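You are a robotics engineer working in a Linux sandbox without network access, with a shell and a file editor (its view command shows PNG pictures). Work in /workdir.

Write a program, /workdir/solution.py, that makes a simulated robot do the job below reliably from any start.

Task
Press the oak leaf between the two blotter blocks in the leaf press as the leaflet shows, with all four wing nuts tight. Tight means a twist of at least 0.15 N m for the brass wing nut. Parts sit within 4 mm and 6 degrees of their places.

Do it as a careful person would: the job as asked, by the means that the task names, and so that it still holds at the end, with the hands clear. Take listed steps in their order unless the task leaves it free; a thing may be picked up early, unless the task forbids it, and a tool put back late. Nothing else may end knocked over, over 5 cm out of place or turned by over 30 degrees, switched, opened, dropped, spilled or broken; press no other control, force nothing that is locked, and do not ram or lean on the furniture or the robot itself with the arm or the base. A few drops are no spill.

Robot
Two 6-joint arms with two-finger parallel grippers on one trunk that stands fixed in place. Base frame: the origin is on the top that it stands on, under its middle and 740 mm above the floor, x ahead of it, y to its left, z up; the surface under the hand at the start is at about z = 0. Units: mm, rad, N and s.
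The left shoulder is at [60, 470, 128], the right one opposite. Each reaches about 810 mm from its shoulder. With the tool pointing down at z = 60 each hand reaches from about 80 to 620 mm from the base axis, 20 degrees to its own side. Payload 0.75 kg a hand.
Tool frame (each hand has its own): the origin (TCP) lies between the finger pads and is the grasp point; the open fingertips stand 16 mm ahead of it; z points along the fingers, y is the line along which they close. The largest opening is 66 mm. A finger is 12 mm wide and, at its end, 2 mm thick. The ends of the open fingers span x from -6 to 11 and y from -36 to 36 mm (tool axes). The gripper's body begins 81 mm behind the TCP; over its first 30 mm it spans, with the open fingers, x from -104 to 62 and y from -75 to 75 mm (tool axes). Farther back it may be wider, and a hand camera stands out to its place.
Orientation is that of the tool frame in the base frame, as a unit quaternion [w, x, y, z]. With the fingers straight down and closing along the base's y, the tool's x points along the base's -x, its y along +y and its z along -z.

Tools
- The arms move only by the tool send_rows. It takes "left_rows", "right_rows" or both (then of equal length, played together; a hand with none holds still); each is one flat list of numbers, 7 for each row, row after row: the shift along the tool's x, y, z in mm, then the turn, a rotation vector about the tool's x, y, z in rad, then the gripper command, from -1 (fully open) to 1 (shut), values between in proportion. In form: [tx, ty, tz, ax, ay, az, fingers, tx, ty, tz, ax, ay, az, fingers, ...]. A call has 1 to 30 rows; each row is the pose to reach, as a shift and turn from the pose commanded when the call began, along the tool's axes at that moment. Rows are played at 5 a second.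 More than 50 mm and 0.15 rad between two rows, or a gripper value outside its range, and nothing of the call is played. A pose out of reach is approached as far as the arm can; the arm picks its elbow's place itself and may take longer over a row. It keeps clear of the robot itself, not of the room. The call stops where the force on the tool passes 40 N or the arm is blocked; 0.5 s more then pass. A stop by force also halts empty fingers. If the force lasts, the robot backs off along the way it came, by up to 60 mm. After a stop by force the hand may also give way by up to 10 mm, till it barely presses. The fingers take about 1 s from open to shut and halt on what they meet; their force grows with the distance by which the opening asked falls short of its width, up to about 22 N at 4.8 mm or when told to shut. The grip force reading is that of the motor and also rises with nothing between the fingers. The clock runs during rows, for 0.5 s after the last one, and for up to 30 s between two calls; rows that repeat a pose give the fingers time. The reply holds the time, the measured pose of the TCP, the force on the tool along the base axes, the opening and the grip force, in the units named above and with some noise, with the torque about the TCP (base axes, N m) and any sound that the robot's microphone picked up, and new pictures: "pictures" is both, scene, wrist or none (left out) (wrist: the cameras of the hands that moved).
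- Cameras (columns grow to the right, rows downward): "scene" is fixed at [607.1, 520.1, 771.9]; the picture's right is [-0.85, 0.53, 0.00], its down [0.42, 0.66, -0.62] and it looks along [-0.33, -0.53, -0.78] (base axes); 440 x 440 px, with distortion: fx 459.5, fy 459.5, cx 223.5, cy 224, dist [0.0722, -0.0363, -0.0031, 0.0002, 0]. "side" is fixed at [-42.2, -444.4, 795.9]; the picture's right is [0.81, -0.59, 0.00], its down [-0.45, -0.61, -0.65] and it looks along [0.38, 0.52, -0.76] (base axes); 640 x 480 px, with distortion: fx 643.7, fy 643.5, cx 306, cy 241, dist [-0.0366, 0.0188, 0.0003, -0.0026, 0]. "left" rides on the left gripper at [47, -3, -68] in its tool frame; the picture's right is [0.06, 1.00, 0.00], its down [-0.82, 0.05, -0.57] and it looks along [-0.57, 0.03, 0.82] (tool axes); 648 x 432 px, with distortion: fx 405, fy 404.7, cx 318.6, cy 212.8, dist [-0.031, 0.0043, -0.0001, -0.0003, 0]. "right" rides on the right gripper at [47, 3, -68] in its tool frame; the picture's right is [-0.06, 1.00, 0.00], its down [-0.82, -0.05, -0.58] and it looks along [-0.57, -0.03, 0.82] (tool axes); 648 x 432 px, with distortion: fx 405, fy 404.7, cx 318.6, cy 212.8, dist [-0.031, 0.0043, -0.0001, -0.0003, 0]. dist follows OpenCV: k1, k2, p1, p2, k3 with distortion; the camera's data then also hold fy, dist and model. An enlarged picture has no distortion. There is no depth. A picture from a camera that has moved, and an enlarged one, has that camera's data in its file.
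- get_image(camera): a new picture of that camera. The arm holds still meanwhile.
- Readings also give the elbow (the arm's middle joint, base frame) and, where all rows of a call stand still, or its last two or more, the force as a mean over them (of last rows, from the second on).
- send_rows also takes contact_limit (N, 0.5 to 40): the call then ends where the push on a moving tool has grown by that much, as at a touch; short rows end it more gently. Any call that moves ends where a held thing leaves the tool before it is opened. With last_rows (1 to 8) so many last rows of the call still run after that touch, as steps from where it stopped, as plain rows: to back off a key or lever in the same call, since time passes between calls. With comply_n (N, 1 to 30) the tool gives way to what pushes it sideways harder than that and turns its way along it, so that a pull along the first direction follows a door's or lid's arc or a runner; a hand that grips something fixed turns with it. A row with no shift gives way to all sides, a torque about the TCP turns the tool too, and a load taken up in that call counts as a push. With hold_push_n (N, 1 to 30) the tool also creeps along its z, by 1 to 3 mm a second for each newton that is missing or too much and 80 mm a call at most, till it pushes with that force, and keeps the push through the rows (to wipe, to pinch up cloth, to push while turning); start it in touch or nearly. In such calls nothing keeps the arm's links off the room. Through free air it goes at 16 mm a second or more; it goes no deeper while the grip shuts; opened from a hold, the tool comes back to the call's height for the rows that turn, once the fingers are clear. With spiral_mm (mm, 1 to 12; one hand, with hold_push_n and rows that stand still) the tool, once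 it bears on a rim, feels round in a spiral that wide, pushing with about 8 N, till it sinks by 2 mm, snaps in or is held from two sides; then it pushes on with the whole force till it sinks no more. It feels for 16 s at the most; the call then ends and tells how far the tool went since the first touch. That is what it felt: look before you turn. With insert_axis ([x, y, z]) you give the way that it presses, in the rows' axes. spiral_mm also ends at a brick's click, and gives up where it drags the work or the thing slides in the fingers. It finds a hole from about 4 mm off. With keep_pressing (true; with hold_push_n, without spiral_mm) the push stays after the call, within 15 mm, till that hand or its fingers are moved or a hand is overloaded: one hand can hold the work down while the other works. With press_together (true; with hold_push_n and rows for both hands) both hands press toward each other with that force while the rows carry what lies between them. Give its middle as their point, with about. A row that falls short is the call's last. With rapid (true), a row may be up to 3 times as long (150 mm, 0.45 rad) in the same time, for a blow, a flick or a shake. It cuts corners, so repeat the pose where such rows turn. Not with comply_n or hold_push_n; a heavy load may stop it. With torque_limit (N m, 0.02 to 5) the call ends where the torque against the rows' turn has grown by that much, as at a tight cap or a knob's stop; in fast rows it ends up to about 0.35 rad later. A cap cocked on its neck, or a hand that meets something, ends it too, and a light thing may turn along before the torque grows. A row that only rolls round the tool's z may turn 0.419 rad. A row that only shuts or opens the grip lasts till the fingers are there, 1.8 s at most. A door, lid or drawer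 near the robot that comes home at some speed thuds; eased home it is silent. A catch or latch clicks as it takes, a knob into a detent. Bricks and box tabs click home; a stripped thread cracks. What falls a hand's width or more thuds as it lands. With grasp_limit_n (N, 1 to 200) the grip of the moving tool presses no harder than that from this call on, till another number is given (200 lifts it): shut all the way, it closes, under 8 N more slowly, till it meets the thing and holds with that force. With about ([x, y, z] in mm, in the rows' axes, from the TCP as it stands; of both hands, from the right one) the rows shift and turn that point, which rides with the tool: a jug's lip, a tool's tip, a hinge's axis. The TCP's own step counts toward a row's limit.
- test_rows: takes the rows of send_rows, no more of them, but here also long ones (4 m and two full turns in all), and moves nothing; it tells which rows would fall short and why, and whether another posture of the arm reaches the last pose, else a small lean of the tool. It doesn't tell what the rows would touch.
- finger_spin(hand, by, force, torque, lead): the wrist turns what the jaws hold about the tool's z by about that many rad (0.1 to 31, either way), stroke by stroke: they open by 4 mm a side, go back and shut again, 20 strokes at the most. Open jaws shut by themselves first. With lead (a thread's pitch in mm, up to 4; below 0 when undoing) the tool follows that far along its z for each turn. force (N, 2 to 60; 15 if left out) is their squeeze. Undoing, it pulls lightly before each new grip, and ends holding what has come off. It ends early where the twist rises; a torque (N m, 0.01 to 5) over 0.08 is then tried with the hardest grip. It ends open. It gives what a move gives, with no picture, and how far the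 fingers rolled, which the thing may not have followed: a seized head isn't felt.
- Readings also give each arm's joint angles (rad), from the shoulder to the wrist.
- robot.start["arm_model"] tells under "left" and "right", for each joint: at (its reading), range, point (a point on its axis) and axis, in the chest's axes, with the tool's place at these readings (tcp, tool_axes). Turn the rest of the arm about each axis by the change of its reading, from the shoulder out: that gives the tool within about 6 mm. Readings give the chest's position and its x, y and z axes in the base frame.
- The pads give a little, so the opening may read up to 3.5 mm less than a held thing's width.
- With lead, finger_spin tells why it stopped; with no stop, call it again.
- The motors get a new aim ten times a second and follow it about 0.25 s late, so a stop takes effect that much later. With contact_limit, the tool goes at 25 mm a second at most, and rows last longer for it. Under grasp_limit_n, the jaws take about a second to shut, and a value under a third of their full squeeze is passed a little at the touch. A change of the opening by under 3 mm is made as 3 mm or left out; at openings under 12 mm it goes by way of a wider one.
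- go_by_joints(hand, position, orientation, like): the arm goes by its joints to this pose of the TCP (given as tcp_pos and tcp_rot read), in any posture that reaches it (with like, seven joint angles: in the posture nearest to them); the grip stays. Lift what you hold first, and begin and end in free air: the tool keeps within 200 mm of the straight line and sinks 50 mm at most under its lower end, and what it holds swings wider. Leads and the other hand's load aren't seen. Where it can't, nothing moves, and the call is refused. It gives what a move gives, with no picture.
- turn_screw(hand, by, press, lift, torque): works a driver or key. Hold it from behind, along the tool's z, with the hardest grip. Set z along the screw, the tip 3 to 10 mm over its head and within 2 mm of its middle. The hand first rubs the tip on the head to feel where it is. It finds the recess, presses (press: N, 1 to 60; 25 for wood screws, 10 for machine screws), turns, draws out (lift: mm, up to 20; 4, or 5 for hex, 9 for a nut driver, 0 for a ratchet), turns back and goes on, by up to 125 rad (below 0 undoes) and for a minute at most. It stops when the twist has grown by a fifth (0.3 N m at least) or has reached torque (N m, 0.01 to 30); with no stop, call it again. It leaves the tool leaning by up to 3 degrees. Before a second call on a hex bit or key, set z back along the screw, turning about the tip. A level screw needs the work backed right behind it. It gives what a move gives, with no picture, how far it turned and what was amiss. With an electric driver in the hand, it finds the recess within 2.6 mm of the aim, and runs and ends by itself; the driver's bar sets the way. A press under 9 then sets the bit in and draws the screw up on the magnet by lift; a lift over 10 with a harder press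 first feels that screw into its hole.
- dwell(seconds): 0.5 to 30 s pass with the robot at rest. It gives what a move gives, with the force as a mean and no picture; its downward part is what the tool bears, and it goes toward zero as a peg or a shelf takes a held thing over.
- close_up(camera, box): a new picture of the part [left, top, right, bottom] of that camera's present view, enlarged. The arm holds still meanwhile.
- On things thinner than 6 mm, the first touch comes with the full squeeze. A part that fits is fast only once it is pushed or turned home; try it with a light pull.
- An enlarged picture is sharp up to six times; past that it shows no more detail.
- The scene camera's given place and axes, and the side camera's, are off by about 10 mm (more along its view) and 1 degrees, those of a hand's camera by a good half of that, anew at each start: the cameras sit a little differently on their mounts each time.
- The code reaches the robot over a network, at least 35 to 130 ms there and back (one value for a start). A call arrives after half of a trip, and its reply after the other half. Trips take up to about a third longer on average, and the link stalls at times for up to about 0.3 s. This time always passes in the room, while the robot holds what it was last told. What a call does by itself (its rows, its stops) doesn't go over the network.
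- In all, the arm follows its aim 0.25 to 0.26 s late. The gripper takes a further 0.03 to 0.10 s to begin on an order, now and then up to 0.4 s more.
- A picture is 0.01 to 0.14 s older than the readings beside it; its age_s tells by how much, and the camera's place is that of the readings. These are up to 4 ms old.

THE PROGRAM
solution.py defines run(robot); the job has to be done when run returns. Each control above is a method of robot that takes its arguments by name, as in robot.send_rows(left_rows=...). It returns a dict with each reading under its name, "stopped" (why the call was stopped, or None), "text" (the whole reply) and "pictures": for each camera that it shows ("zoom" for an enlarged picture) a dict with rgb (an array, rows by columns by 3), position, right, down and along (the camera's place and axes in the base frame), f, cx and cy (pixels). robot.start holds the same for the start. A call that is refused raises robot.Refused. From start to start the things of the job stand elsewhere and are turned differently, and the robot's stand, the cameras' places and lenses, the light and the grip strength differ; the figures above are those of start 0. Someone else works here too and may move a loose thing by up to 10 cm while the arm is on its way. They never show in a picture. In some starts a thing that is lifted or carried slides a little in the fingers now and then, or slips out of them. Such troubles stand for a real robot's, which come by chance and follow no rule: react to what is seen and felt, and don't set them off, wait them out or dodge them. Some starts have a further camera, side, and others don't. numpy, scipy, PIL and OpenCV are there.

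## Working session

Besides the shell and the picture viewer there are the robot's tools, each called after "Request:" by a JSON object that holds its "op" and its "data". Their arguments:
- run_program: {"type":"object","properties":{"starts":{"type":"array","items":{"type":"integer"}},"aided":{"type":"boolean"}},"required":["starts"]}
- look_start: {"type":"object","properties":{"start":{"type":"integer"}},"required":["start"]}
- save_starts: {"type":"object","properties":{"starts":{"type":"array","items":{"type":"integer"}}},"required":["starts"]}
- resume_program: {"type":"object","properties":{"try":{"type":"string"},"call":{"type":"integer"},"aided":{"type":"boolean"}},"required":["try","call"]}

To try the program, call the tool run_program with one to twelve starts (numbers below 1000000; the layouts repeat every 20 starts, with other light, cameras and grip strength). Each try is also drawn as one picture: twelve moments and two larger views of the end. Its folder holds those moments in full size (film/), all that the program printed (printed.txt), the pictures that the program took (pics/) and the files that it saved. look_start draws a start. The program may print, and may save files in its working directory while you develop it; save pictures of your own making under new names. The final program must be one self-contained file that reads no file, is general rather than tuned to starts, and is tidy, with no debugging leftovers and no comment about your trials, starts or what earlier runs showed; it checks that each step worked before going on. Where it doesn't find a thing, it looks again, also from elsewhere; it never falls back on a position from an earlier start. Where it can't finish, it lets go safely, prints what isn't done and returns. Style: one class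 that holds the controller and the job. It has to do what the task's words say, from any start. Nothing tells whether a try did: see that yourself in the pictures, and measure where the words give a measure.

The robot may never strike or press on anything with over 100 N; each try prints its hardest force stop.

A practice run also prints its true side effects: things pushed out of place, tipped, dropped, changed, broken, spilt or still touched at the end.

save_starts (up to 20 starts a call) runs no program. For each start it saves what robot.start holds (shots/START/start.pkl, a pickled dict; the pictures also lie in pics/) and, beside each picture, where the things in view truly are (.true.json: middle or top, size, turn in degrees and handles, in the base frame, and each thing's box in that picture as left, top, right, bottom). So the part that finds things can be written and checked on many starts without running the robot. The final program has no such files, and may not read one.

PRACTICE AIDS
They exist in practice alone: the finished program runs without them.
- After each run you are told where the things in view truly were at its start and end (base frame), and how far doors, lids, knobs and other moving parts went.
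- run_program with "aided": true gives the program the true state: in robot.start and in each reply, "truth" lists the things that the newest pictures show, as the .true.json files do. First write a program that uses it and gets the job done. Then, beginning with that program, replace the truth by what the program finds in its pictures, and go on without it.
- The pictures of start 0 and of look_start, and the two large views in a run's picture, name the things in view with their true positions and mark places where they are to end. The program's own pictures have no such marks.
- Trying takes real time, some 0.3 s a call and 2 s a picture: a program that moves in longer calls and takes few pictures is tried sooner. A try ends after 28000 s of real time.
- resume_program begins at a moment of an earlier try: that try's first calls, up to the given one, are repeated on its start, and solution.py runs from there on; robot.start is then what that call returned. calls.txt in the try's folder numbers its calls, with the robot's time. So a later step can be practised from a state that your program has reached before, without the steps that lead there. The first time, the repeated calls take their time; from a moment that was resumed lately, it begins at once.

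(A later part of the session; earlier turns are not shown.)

View /tmp/m.png

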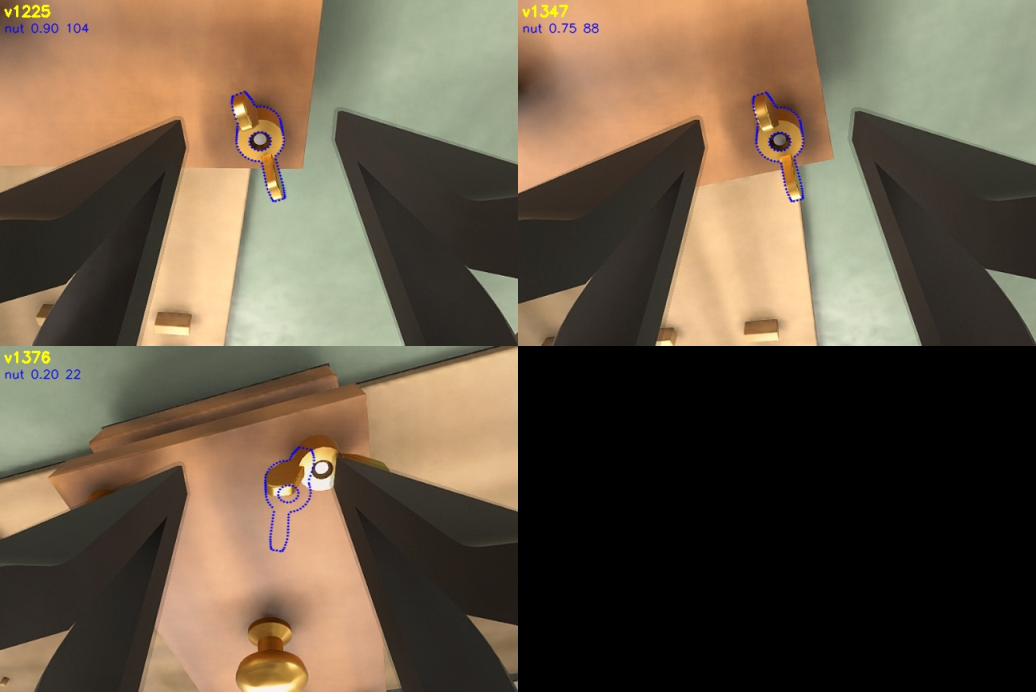

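```bash
cd /workdir && wc -l p*.py dev/tail_*.py && cat p7_nuts.py
```

```text
   162 p1_geom.py
   275 p2_vision.py
   187 p3_models.py
    24 p4_space.py
   307 p5_control.py
   417 p6_job.py
   437 p7_nuts.py
    15 dev/tail_a.py
    21 dev/tail_ctl.py
    75 dev/tail_dev.py
    21 dev/tail_drop.py
    32 dev/tail_nut.py
     4 dev/tail_run.py
  1977 total

    # ------------------------------------------------------------------------------ reach

    def reach(self, arm, point):
        """How far the arm has to stretch to turn a nut at a point."""
        return stretch(arm, level(*point[:2], 97, 0) @ DOWN)

    def nearest(self, point):
        return min(self.arms, key=lambda arm: self.reach(arm, point))

    def arm_for(self, stud):
        """The arm that works at a stud: the right one, by the nuts, unless it is too far."""
        left, right = (self.reach(arm, self.tip(stud)) for arm in self.arms)
        return self.right if right < max(left, 578) else self.left

    def farthest(self, base):
        return max(min(self.reach(arm, point) for arm in self.arms) for point in apply(base, STUDS))

    def may_stand(self, base):
        """Whether the press at this pose is near where it stood and clear of the parts beside it."""
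        rim = apply(base, along(rectangle(105, 55), 5)[:, :3])
        return norm(base[:2, 3] - self.origin) < 41 and all(
            (abs(apply(inv(part.T), rim)) - part.points.max(0))[:, :2].max(1).min() > 10
            for part in self.parts[len(self.stack):])

    def pull(self):
        """The shift of the press that brings all its studs within reach, if one is needed."""
        if self.farthest(self.base) < (591 if self.stack else 585) or len(self.mounted) == 4:
            return None
        shifts = [np.array([x, y, 0.]) for x, y in product(range(-42, 1, 2), range(-20, 21, 2))]
        shifts = [d for d in shifts if self.may_stand(shift(*d) @ self.base)] + [np.zeros(3)]
        pull = min(shifts, key=lambda d: max(self.farthest(shift(*d) @ self.base) - 579, 0) + .05 * norm(d))
        return pull if norm(pull) > 7 else None

    def draw_near(self):
        """Pull the press a little towards the robot, by a stud."""
        pull, studs = self.pull(), [stud for stud in range(4) if stud not in self.mounted]
        stud = max(studs, key=lambda stud: pull @ self.tip(stud))
        point = self.tip(stud) * [1, 1, 0] + [0, 0, self.top()[2, 3] + 6]
        arm = self.nearest(point)
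        grip = min((grasp(point, np.arctan2(d[1], d[0]), 0, 4) for d in (pull, -pull)),
                   key=lambda T: strain(arm, T)[1])
        LOG("pull", pull, stud, arm.name, self.farthest(self.base))
        self.travel(arm, shift(z=50) @ grip)
        self.set_gap(arm, 30)
        self.approach(arm, grip, 1)
        self.set_gap(arm, SHUT, grasp_limit_n=200)
        if not 2 < arm.gap < 9:
            raise Trouble("the fingers missed the stud")
        begin = self.tool(arm)
        for more in range(0, 30, 4):  # the arm gives, so the aim leads until the press has followed
            self.move(arm, shift(*pull * (1 + more / norm(pull))) @ begin, speed=.25)
            short = pull - (self.tool(arm) - begin)[:3, 3] * [1, 1, 0]
            LOG(" short", short)
            if short @ pull < 4 * norm(pull):
                break
        self.base = shift(*pull - short) @ self.base
        self.send(arm, [arm.q + droop(arm, arm.q)[0]] * 2)
        self.release(arm, 50)
        self.find_press(arm)

    # ------------------------------------------------------------------------- loose nuts

    def fit_nut(self, view, point, floor):
        """The pose of the nut that stands or lies near a point, if there is one."""
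        guesses = solid_candidates(view, nut_model, point, nut_poses(*point[:2], floor), 10, 3)
        found = best(fit([view], nut_model, guess, [2, 2, 2, .15, .15, .15], (6, 4, 3, 3))
                     for score, guess in guesses if score > .55)
        LOG(*(("  nut?", round(guesses[0][0], 2), round(found.share, 2), show(found.T)) if found else ()))
        if found is None or found.share < .65:
            return None
        return levelled(found.T) if tilt_of(found.T) < .2 else found.T

    def misses(self, nut):
        """How often the fingers came for a nut at this place in vain."""
        return sum(norm((T - nut.T)[:3, 3]) < 30 for T in self.missed)

    def note_nuts(self, view):
        """Note the nuts in a view that are not known yet, be they beside the press or on it."""
        top = self.top()
        view = hide(view, apply(top, np.vstack([circle(*ring) for ring in KNOB])),
                    *[apply(self.base @ T, NUT_POINTS) for T in self.mounted.values()])
        around = hide(view, apply(top, box_points(105, 55, top[2, 3] - BOARD_TOP)))
        for seen, floor in ((around, BOARD_TOP), (view, top[2, 3])):
            for point in [point for point in spots(seen, floor + 8) if self.floor(point) == floor][:10]:
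                T = self.fit_nut(seen, point, floor)
                if T is None or any(norm((T - nut.T)[:2, 3]) < 15 for nut in self.loose):
                    continue
                stud = min(range(4), key=lambda stud: norm(T[:3, 3] - self.tip(stud)))
                if tilt_of(T) > .1 or norm(T[:2, 3] - self.tip(stud)[:2]) > 6:
                    self.loose.append(make_nut(T))
                elif stud not in self.mounted:
                    self.mounted[stud], self.turned[stud] = inv(self.base) @ T, max(self.turned[stud], FIRST_TURN)

    def find_nuts(self):
        """Search until there is a nut to go on with, first where one fell."""
        places = [(self.nearest(place), place[:2]) for place in self.fallen]
        places += [(self.right, (x, -y)) for x, y in [(385, 230)] + SIDE]
        places += [(arm, place) for place in [self.base[:2, 3]] + MIDDLE for arm in self.arms]
        places += [(self.left, place) for place in SIDE]
        mounted = len(self.mounted)
        for arm, place in places:
            self.note_nuts(self.overlook(arm, (*place, BOARD_TOP), 270))
            self.fallen = self.fallen[1:]
            if len(self.mounted) > mounted or any(self.misses(nut) < 3 for nut in self.loose):
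                return
        if not self.loose:
            raise Trouble("a wing nut was not found")

    def plan_pick(self, arm, T, grips):
        """The cost of the best of these grips on a nut at T, and that grip."""
        plans = []
        for grip, bad in grips:
            tool = T @ grip.T
            lean = np.pi - tilt_of(tool)
            if lean < .65:
                q, awkward = strain(arm, tool)
                cost = bad + awkward + strain(arm, shift(z=30) @ tool)[1] + (lean / .4)**2 + .1 * abs(q - arm.q)[5]
                if cost < np.inf and self.room(tool, grip.opening, -1) > -2:
                    alike = sum(norm(untwist(inv(other) @ tool) / [30, 30, 30, .5, .5, .5]) < 1 for other in self.missed)
                    sight = np.linspace(T[:3, 3], apply(shift(z=32) @ tool, arm.camera[:3, 3]), 20)
                    hidden = any(point[2] < self.floor(point) for point in sight[1:])
                    plans.append((cost + 5 * alike + 15 * hidden, grip))
        return min(plans, key=lambda plan: plan[0], default=(np.inf, None))

    def needed(self):
        """The arms that have a stud left without a nut."""
        return [arm for arm in self.arms
                if any(self.arm_for(stud) is arm for stud in range(4) if stud not in self.mounted)]

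    def plan_nut(self, nut):
        """The arm and the grip for a nut, and whether it can go on a stud with them."""
        for arm in self.needed() * int(tilt_of(nut.T) < .3 and self.misses(nut) < 3):
            grip = self.plan_pick(arm, nut.T, tip_grips(nut.T, [0]))[1]
            if grip:
                return arm, grip, True
        plans = [(*self.plan_pick(arm, nut.T, tip_grips(nut.T) + rough_grips(nut.T)), arm) for arm in self.arms]
        _, grip, arm = min(plans, key=lambda plan: plan[0] + 2 * plan[2].parked)
        if not grip:
            raise Trouble("a wing nut lies out of reach")
        return arm, grip, False

    def pick_nut(self, nut):
        """Pick up a nut after a close look. Tell with which arm, and whether it can go on a stud."""
        for looks in range(4):
            arm, grip, ready = self.plan_nut(nut)
            overs = [shift(z=z) @ nut.T @ grip.T for z in (32, 45, 60)]
            over = next((T for T in overs if self.room(T, OPEN) > 2), overs[-1])
            if looks and norm(untwist(inv(self.tool(arm)) @ over) / [12, 12, 12, .3, .3, .3]) < 1:
                break
            self.travel(arm, over)
            self.set_gap(arm, OPEN)
            floor = apply(nut.T, NUT_POINTS)[:, 2].min()
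            T = self.fit_nut(self.look(arm), np.r_[nut.T[:2, 3], floor + 8], floor)
            if T is None:
                self.missed.append(nut.T @ grip.T)
                raise Trouble("a wing nut is not where it was")
            nut.T = same_way(T, nut.T)
        LOG(" pick", arm.name, ready, grip.rough, show(nut.T @ grip.T), grip.width)
        self.missed.append(nut.T @ grip.T)
        self.take(arm, nut, grip)
        self.missed.pop()
        return arm, ready

    def standing(self, nut, spot):
        """The ways to stand a nut at a spot: their cost, its pose when let go and its pose at rest."""
        rest = spot @ shift(z=BOSS_HEIGHT)
        onward = min(self.plan_pick(arm, rest, tip_grips(rest, [0]))[0] + 3 * (arm is self.right)
                     for arm in self.needed())
        return [(onward + (tilt / .15)**2, shift(z=BOSS_RADIUS * abs(np.sin(tilt))) @ rest @ turn(x=tilt), rest)
                for tilt in np.radians([0, 10, -10, 20, -20])] * (not nut.grip.rough)

    def lying(self, nut, spot):
        """Likewise, the way to put a nut down at a spot as it lay."""
        attitude = pose(rotation=nut.T[:3, :3])
        rest = spot @ shift(z=-apply(attitude, NUT_POINTS)[:, 2].min()) @ attitude
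        onward = min(self.plan_pick(self.nearest(rest[:3, 3]), rest, tip_grips(rest))[0], 20)
        outward = abs((inv(self.top()) @ spot)[:2, 3] / [105, 55]).max()
        return [(onward + 12 * outward, shift(z=2) @ rest, rest)]

    def plan_put(self, arm, nut):
        """The best pose in which to let the held nut go on the top plate, and its pose at rest."""
        for ways in (self.standing, self.lying):
            plans = []
            for (x, y), yaw in product(STAGES, np.arange(0, 2 * np.pi, np.pi / 12)):
                spot = self.top() @ level(x, y, 0, yaw)
                room = min(norm(spot[:2, 3] - top[:2]) - radius for top, radius in self.posts())
                for cost, goal, rest in ways(nut, spot) if room > 20 else []:
                    T = goal @ inv(nut.held)
                    cost += 30 / room + strain(arm, T)[1] + strain(arm, shift(z=30) @ T)[1]
                    if cost < np.inf and self.room(T, nut.grip.opening) > 1:
                        plans.append((cost, goal, rest))
            if plans:
                return min(plans, key=lambda plan: plan[0])[1:]
        raise Trouble("there is no room for a wing nut on the top plate")

    def stage_nut(self, arm, nut):
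        """Put the nut in the hand on the top plate, wings up if the grip allows it."""
        if not nut.grip.rough:
            self.inspect(arm)
        goal, rest = self.plan_put(arm, nut)
        LOG(" stand", show(goal), show(goal @ inv(nut.held)), strain(arm, goal @ inv(nut.held)))
        self.travel(arm, shift(z=25) @ goal @ inv(nut.held))
        if not nut.grip.rough:
            self.inspect(arm)
        self.approach(arm, goal @ inv(nut.held), 1)
        LOG(" put", untwist(inv(goal) @ self.tool(arm) @ nut.held) * [1, 1, 1, 57, 57, 57])
        self.release(arm, 40)
        self.loose.append(make_nut(rest))

    def add_nut(self):
        """Take the next nut a step further: put it on the top plate, or start it on a stud."""
        nut = max(self.loose, key=lambda nut: 3 * (nut.T[2, 3] > BASE_TOP) + tilt_of(nut.T) - 2 * self.misses(nut))
        LOG("nut", show(nut.T))
        self.loose = [other for other in self.loose if other is not nut]
        self.fallen.insert(0, nut.T[:3, 3])
        arm, ready = self.pick_nut(nut)
        self.fallen.pop(0)
        (self.start_nut if ready else self.stage_nut)(arm, nut)

    # ---------------------------------------------------------------------- nuts on studs

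    def upright(self, arm, point, roll):
        """The tool's pose straight down at a point, with the last joint at this angle."""
        T = shift(*point) @ DOWN
        return T @ turn(z=roll - strain(arm, T)[0][5])

    def over_stud(self, arm, tip, height):
        """The tool's pose with the held nut's foot this high over a stud, wound back for turning."""
        foot = apply(arm.load.held, [0, 0, -BOSS_HEIGHT])
        return self.upright(arm, tip + [0, 0, height], -2.6) @ shift(*-foot)

    def locate_stud(self, arm, stud):
        """Measure the tip of a stud from two places beside each other, with a nut in the hand."""
        over, views = self.over_stud(arm, self.tip(stud), 32), []
        for T in (over @ shift(x=-25), over):
            self.travel(arm, T)
            views.append(self.inspect(arm))
            self.refit_press(views[-1], 15)
        guess = shift(*self.tip(stud))
        found = best(fit(views, stud_model, guess, [3, 3, .25, .001, .001, .001], (10, 8, 6, 4, 3, 3),
                         shift(x, y) @ guess) for x, y in product((-3, 0, 3), repeat=2))
        LOG(" stud", stud, round(found.share, 2), found.T[:3, 3] - self.tip(stud))
        if found.share < .55:
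            raise Trouble("the press is not where it was")
        return found.T[:3, 3]

    def start_nut(self, arm, nut):
        """Set the nut in the hand on a stud and give it its first turn."""
        stud = max((stud for stud in range(4) if stud not in self.mounted and self.arm_for(stud) is arm),
                   key=lambda stud: self.reach(arm, self.tip(stud)))
        self.inspect(arm)
        for push in (2, 2.5, 3, 4):
            tip = self.locate_stud(arm, stud)
            if tilt_of(nut.held @ DOWN) > .14:
                raise Trouble("a wing nut sits askew in the fingers")
            self.mounted[stud], self.turned[stud] = shift(*STUDS[stud, :2], STUD_HEIGHT + BOSS_HEIGHT - 2.5), 0
            self.sink(arm, self.over_stud(arm, tip, 0), 5, push)
            if self.sits(arm, tip, 2.4, 3) and self.first_turn(arm, stud) and self.sits(arm, tip, 4.5, -.5):
                self.mounted[stud] = self.mounted[stud] @ turn(z=yaw_of(inv(self.base) @ self.tool(arm) @ nut.held))
                self.release(arm, 25)
                return
            LOG(" not rolled", arm.gap, self.turned[stud])
            self.roll(arm, -2.9 - arm.q[5])
            del self.mounted[stud]
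            if not self.holds(arm, 4):
                raise Trouble("a wing nut has slipped")
            self.lift(arm, 25)
        raise Trouble("a wing nut does not go on its stud")

    def sits(self, arm, tip, aside, above):
        """Whether the held nut shows upright, its foot no farther beside and above a stud's tip."""
        try:
            self.inspect(arm)
        except Trouble:
            return False
        foot = self.tool(arm) @ arm.load.held @ shift(z=-BOSS_HEIGHT)
        LOG(" sits", foot[:3, 3] - tip, "%.0f" % (57 * tilt_of(foot)))
        return norm(foot[:2, 3] - tip[:2]) < aside and foot[2, 3] < tip[2] + above and tilt_of(foot) < .17

    def first_turn(self, arm, stud):
        """Turn the nut in the hand, which bears on a stud, and tell whether it turned freely."""
        before = arm.q[5]
        stopped = self.roll(arm, FIRST_TURN, .3, torque_limit=.2)
        self.turned[stud] = arm.q[5] - before
        return not stopped

    def is_down(self, stud):
        """Whether the nut on a stud was last seen down at the top plate."""
        return (self.base @ self.mounted[stud])[2, 3] - BOSS_HEIGHT < self.top()[2, 3] + 3.7

    def sight_nut(self, arm, stud):
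        """Measure the nut on a stud, which also tells where the press has slid to."""
        view, guess = self.look(arm), self.base @ self.mounted[stud]
        poses = [guess @ turn(z=yaw) for yaw in np.arange(-9, 9) * np.pi / 18]
        found = best(fit([view], nut_model, T, [3, 3, 3, .03, .03, .3], (10, 6, 4, 3, 3))
                     for _, T in solid_candidates(view, nut_model, guess[:3, 3], poses, 8, 3))
        if found.share < .6 or tilt_of(found.T) > .1:
            LOG("  not seen", round(found.share, 2), untwist(inv(guess) @ found.T) * [1, 1, 1, 57, 57, 57])
            return False
        self.base = shift(*found.T[:2, 3] - guess[:2, 3]) @ self.base
        self.mounted[stud] = levelled(inv(self.base) @ found.T)
        self.turned[stud] -= yaw_of(inv(guess) @ found.T)
        LOG("  see", round(found.share, 2), untwist(inv(guess) @ found.T) * [1, 1, 1, 57, 57, 57], "high %.2f turned %.2f" % (found.T[2, 3] - 10 - self.top()[2, 3], self.turned[stud]))
        return True

    def spanner(self, arm, stud):
        """The tool's pose with a finger behind each wing of the nut on a stud, with room to turn it."""
        T = self.base @ self.mounted[stud]
        poses = [grasp(T[:3, 3], yaw_of(T) + yaw - .3, 0, -.5, 1) for yaw in (0, np.pi)]
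        return min(poses, key=lambda T: abs(strain(arm, T)[0][5] + 1.2))

    def visit(self, stud):
        """Bring an open hand down around the nut on a stud, and tell which arm it is."""
        arm = self.arm_for(stud)
        for attempt in range(2):
            if attempt:
                self.find_press(arm)
            self.travel(arm, shift(z=22) @ self.spanner(arm, stud))
            self.set_gap(arm, 48)
            if self.sight_nut(arm, stud):
                self.move(arm, shift(z=22) @ self.spanner(arm, stud))
                self.approach(arm, self.spanner(arm, stud), .6)
                if self.sight_nut(arm, stud):
                    return arm
                self.lift(arm, 30)
        del self.mounted[stud]
        raise Trouble("a wing nut is not on its stud")

    def feel_round(self, arm, angle):
        """Roll on in small steps, by this angle at most, and tell whether the twist rose to its goal."""
        twists = [0]
        while angle > 0 and np.mean(twists[-2:]) < TWIST:
            step = np.clip((TWIST + .05 - twists[-1]) / 4, .025, .1)
            if self.roll(arm, step):
                raise Trouble("the hand was stopped at a wing nut")
            angle -= step
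            twists.append(arm.twist)
        LOG("  twists", len(twists), twists[-12:], arm.gap)
        return np.mean(twists[-2:]) >= TWIST

    def stroke(self, arm, stud, angle, feeling):
        """Push a nut's wings round with the fingers' edges, and tell whether the nut resisted."""
        goal = self.spanner(arm, stud)
        if norm(untwist(inv(self.tool(arm)) @ goal) / [1.8, 1.8, 2.5, .1, .1, .1]) > 1:
            LOG("  centre", untwist(inv(self.tool(arm)) @ goal) * [1, 1, 1, 57, 57, 57])
            self.approach(arm, goal, .6)
        self.set_gap(arm, 20)
        if arm.gap > 22:
            raise Trouble("the fingers caught on a wing nut")
        before, angle = arm.q[5], min(angle + BACKLASH, 2.7 - arm.q[5])
        resisted = self.feel_round(arm, angle) if feeling else self.roll(arm, angle, .3, torque_limit=.15)
        angle = max(arm.q[5] - before - BACKLASH, 0)
        LOG("  turn %.2f" % angle, arm.gap, resisted, arm.twist)
        self.turned[stud] += angle
        self.mounted[stud] = shift(z=-PITCH * angle / (2 * np.pi)) @ self.mounted[stud] @ turn(z=-angle)
        self.roll(arm, -BACKLASH)
        self.set_gap(arm, 48)
        if not feeling:
            self.roll(arm, strain(arm, self.spanner(arm, stud))[0][5] - arm.q[5] - arm.offset[5])
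        if not self.sight_nut(arm, stud):
            raise Trouble("a wing nut is not where it was")
        return resisted

    def run_down(self, stud):
        """Turn a nut down until it is just above the top plate, which a single nut would tip."""
        arm, resisted = self.visit(stud), False
        for _ in range(14):
            if not resisted and self.turned[stud] < RUN_DOWN - .3:
                resisted = self.stroke(arm, stud, RUN_DOWN - self.turned[stud], False)
        self.lift(arm, 30)
        self.turned[stud] = RUN_DOWN
        if not resisted and not self.is_down(stud):
            self.loose.append(make_nut(self.base @ self.mounted.pop(stud)))
            self.turned[stud] = 0
            print("A wing nut has not taken the thread.")

    def tighten(self):
        """Turn the next nut, crosswise, a little further. If it gave way, the others are due again."""
        stud, self.rota = self.rota[0], self.rota[1:] + self.rota[:1]
        tight, self.tight = self.tight - {stud}, set()
        arm = self.visit(stud)
        before = self.turned[stud]
        resisted = self.stroke(arm, stud, 1.6, True)
        self.lift(arm, 30)
        LOG("  tighten", stud, "%.2f -> %.2f" % (before, self.turned[stud]), resisted)
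        if resisted and self.is_down(stud):
            self.tight = {stud} | (tight if self.turned[stud] - before < .25 else set())

    # ---------------------------------------------------------------------------- the job

    def next_step(self):
        """The step that is due, with its arguments, or None when the job is done."""
        if not self.calibrated:
            return self.survey,
        if any(part.home is None for part in self.parts):
            return self.take_stock,
        if self.pull() is not None:
            return self.draw_near,
        if not self.closed():
            return self.add_part, self.parts[len(self.stack)]
        for stud in self.mounted:
            if self.turned[stud] < RUN_DOWN - 3:
                return self.run_down, stud
        if len(self.mounted) < 4:
            return (self.add_nut if self.loose else self.find_nuts),
        if len(self.tight) < 4:
            return self.tighten,
        return None

    def undone(self):
        """What is left of the job, in words."""
        left = [f"the {part.name} is not in the press" for part in self.parts[len(self.stack):]]
        return left + [f"{4 - len(self.tight)} wing nuts are not tight"] * (len(self.tight) < 4)

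    def run(self):
        """Do the steps in their order. After a step that did not work, recover and try again."""
        in_a_row = 0
        for _ in range(120):
            try:
                if in_a_row:
                    self.recover()
                step = self.next_step()
                if step is None:
                    break
                self.checkpoint(step, in_a_row)
                step[0](*step[1:])
                in_a_row = 0
            except (Trouble, self.robot.Refused) as trouble:
                print("Trying again:", trouble)
                in_a_row, self.doubt = in_a_row + 1, True
                if in_a_row > 7:
                    break
        for _ in range(2):
            with suppress(Trouble, self.robot.Refused):
                self.withdraw()
        print("Not done: " + "; ".join(self.undone()) if self.undone() else "The leaf is pressed.")
```

```bash
cd /workdir && cat dev/build.py dev/tail_dev.py dev/tail_run.py
```

```text
import sys,glob
s=''.join(open(f).read() for f in sorted(glob.glob('/workdir/p[0-9]_*.py')))
for t in sys.argv[1:]: s+='\n\n'+open(t).read()
open('/workdir/solution.py','w').write(s); compile(s,'solution.py','exec'); print(len(s.splitlines()),'lines')
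import pickle,os,time,json
np.set_printoptions(precision=2,suppress=True,linewidth=180)
_fit=fit; FITS=[]
def fit(views,model,*a,**k):
    r=_fit(views,model,*a,**k)
    for v in views: v.__dict__.setdefault('fits',[]).append((inv(v.T)@r.T,model,r.share,r.support))
    return r
def draw(v,name):
    im=(v.rgb[:,:,::-1]*(.85+.15*v.free[...,None])).astype(np.uint8).copy(); best={}
    for f in getattr(v,'fits',[]):
        c=(v.T@f[0])[:2,3]; k=[k for k in best if k[0]==f[1].__name__ and norm(np.array(k[1])-c)<25]
        k=k[0] if k else (f[1].__name__,tuple(c))
        if k not in best or f[3]>best[k][3]*.9: best[k]=f
    for i,((C,model,share,sup),col) in enumerate(zip(best.values(),[(255,0,0),(0,0,255),(0,160,0),(255,0,255)]*19)):
        T=v.T@C
        for E,*_ in model(apply(inv(T),v.T[:3,3])):
            for u in project(v,apply(T,E[:,:3])).clip(-999,9999): cv2.circle(im,tuple(np.round(u*16).astype(int)),12,col,-1,cv2.LINE_AA,4)
        cv2.putText(im,'%s %.2f %d'%(model.__name__[:-6],share,sup),(5,40+18*i),0,.5,col,1,cv2.LINE_AA)
    cv2.putText(im,name,(5,20),0,.6,(0,255,255),2)
    cv2.imwrite(name+'.jpg',im)
class Counter:
    def __init__(s,r): s.r=r; s.start=r.start; s.Refused=r.Refused; s.n=0; s.t=0; s.log=open('texts.txt','w')
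    def __getattr__(s,k):
        def f(**kw):
            s.n+=1; r=getattr(s.r,k)(**kw); s.t=r.get('time',s.t); s.last=r
            print('##',s.n,k,{a:b for a,b in kw.items() if 'rows' not in a},[len(b)//7 for a,b in kw.items() if '_rows' in a and a!='last_rows'],'\n'+'\n'.join(l for l in r['text'].splitlines() if not l.startswith(('chest','left_elbow','right_elbow'))),file=s.log,flush=True)
            return r
        return f
class Pick(pickle.Pickler):
    def persistent_id(s,o): return o.__name__ if type(o)==type(draw) and o.__name__ in globals() else None
class Unpick(pickle.Unpickler):
    def persistent_load(s,n): return globals()[n]
class Dev(LeafPress):
    def __init__(s,robot):
        s.views=[]; s.signed=True; super().__init__(Counter(robot))
    def look(s,*a,**k):
        v=super().look(*a,**k); v.fits=[]; v.name='v%03d'%s.robot.n; s.flush(3); s.views.append(v); return v
    def flush(s,keep=0):
        while len(s.views)>keep:
            v=s.views.pop(0); draw(v,v.name)
            d={k:x for k,x in v.__dict__.items() if k in('K','T','rgb','free','tool','q')}; d['arm']=v.arm.name
            if KEEP: np.savez_compressed(v.name+'.npz',**d)
    def checkpoint(s,step,row):
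        s.troubles=getattr(s,'troubles',0)+(row>0)
        if s.robot.t>CAP or s.troubles>MOST: raise RuntimeError('dev cap')
        if 'truth' in s.robot.start: s.drift()
        print('== %s %s call %d t %.0f real %.0f cpu %.0f'%(step[0].__name__,[getattr(a,'name',a) for a in step[1:]],s.robot.n,s.robot.t,time.time()-T0,time.process_time()),flush=True); s.save('c%d'%s.robot.n,True)
    def drift(s):
        t=s.robot.r.get_image(camera='scene')['truth']; t=t if isinstance(t,list) else t['things']; s.robot.n+=1
        b=[x for x in t if 'base' in x['name']]
        if not b: return
        b=b[0]; B=level(*b['centre'],np.radians(b['yaw'])); out=[]
        for x in sorted(t,key=lambda x:x['centre'][2]):
            d=apply(inv(B),x['centre'])
            if norm(d[:2])<15 and 'base' not in x['name'] and 'board' not in x['name']: out.append('z%d(%.1f %.1f|%d)'%(x['centre'][2],*d[:2],wrap(x['yaw']-b['yaw'],180)))
        LOG('DRIFT',b['centre'][:2],b['yaw'],*out)
    def save(s,name,quiet=False):
        st={k:v for k,v in s.__dict__.items() if k not in('robot','views')}; st['n']=s.robot.n; st['start']=s.robot.start
        p=Pick(open(name+'.pkl','wb')); p.dump(st); del p; quiet or print('saved',name,'call',s.robot.n,'t',s.robot.t)
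    @classmethod
    def load(cls,robot,f):
        s=cls.__new__(cls); st=Unpick(open('/workdir/runs/'+f+'.pkl','rb')).load(); s.robot=Counter(robot); s.robot.n=st.pop('n'); s.robot.start=st.pop('start'); s.views=[]; s.__dict__.update(st)
        if not st.get('signed'):
            for a in s.arms: a.q=a.q*a.sign; a.command=a.command*a.sign; a.offset=a.offset*a.sign
        s.__dict__.setdefault('missed',[]); s.turned=[s.turned.get(k,0) for k in range(4)] if type(s.turned) is dict else s.turned
        s.signed=True; return s
KEEP=True; CAP=4000; MOST=12; T0=time.time()
def show(T): return np.r_[T[:3,3],np.degrees([yaw_of(T),tilt_of(T)])]

_log=open('log.txt','a'); _print=print
def print(*a,**k):
    if 'file' not in k: _print(*a,file=_log,flush=True)
    if 'file' in k or not str(a[0]).startswith('=='): _print(*a,**k)
def LOG(*a):
    if a: _print(*a,file=_log,flush=True)
def run(robot):
    J=Dev(robot)
    try: J.run()
    finally: J.flush()
```

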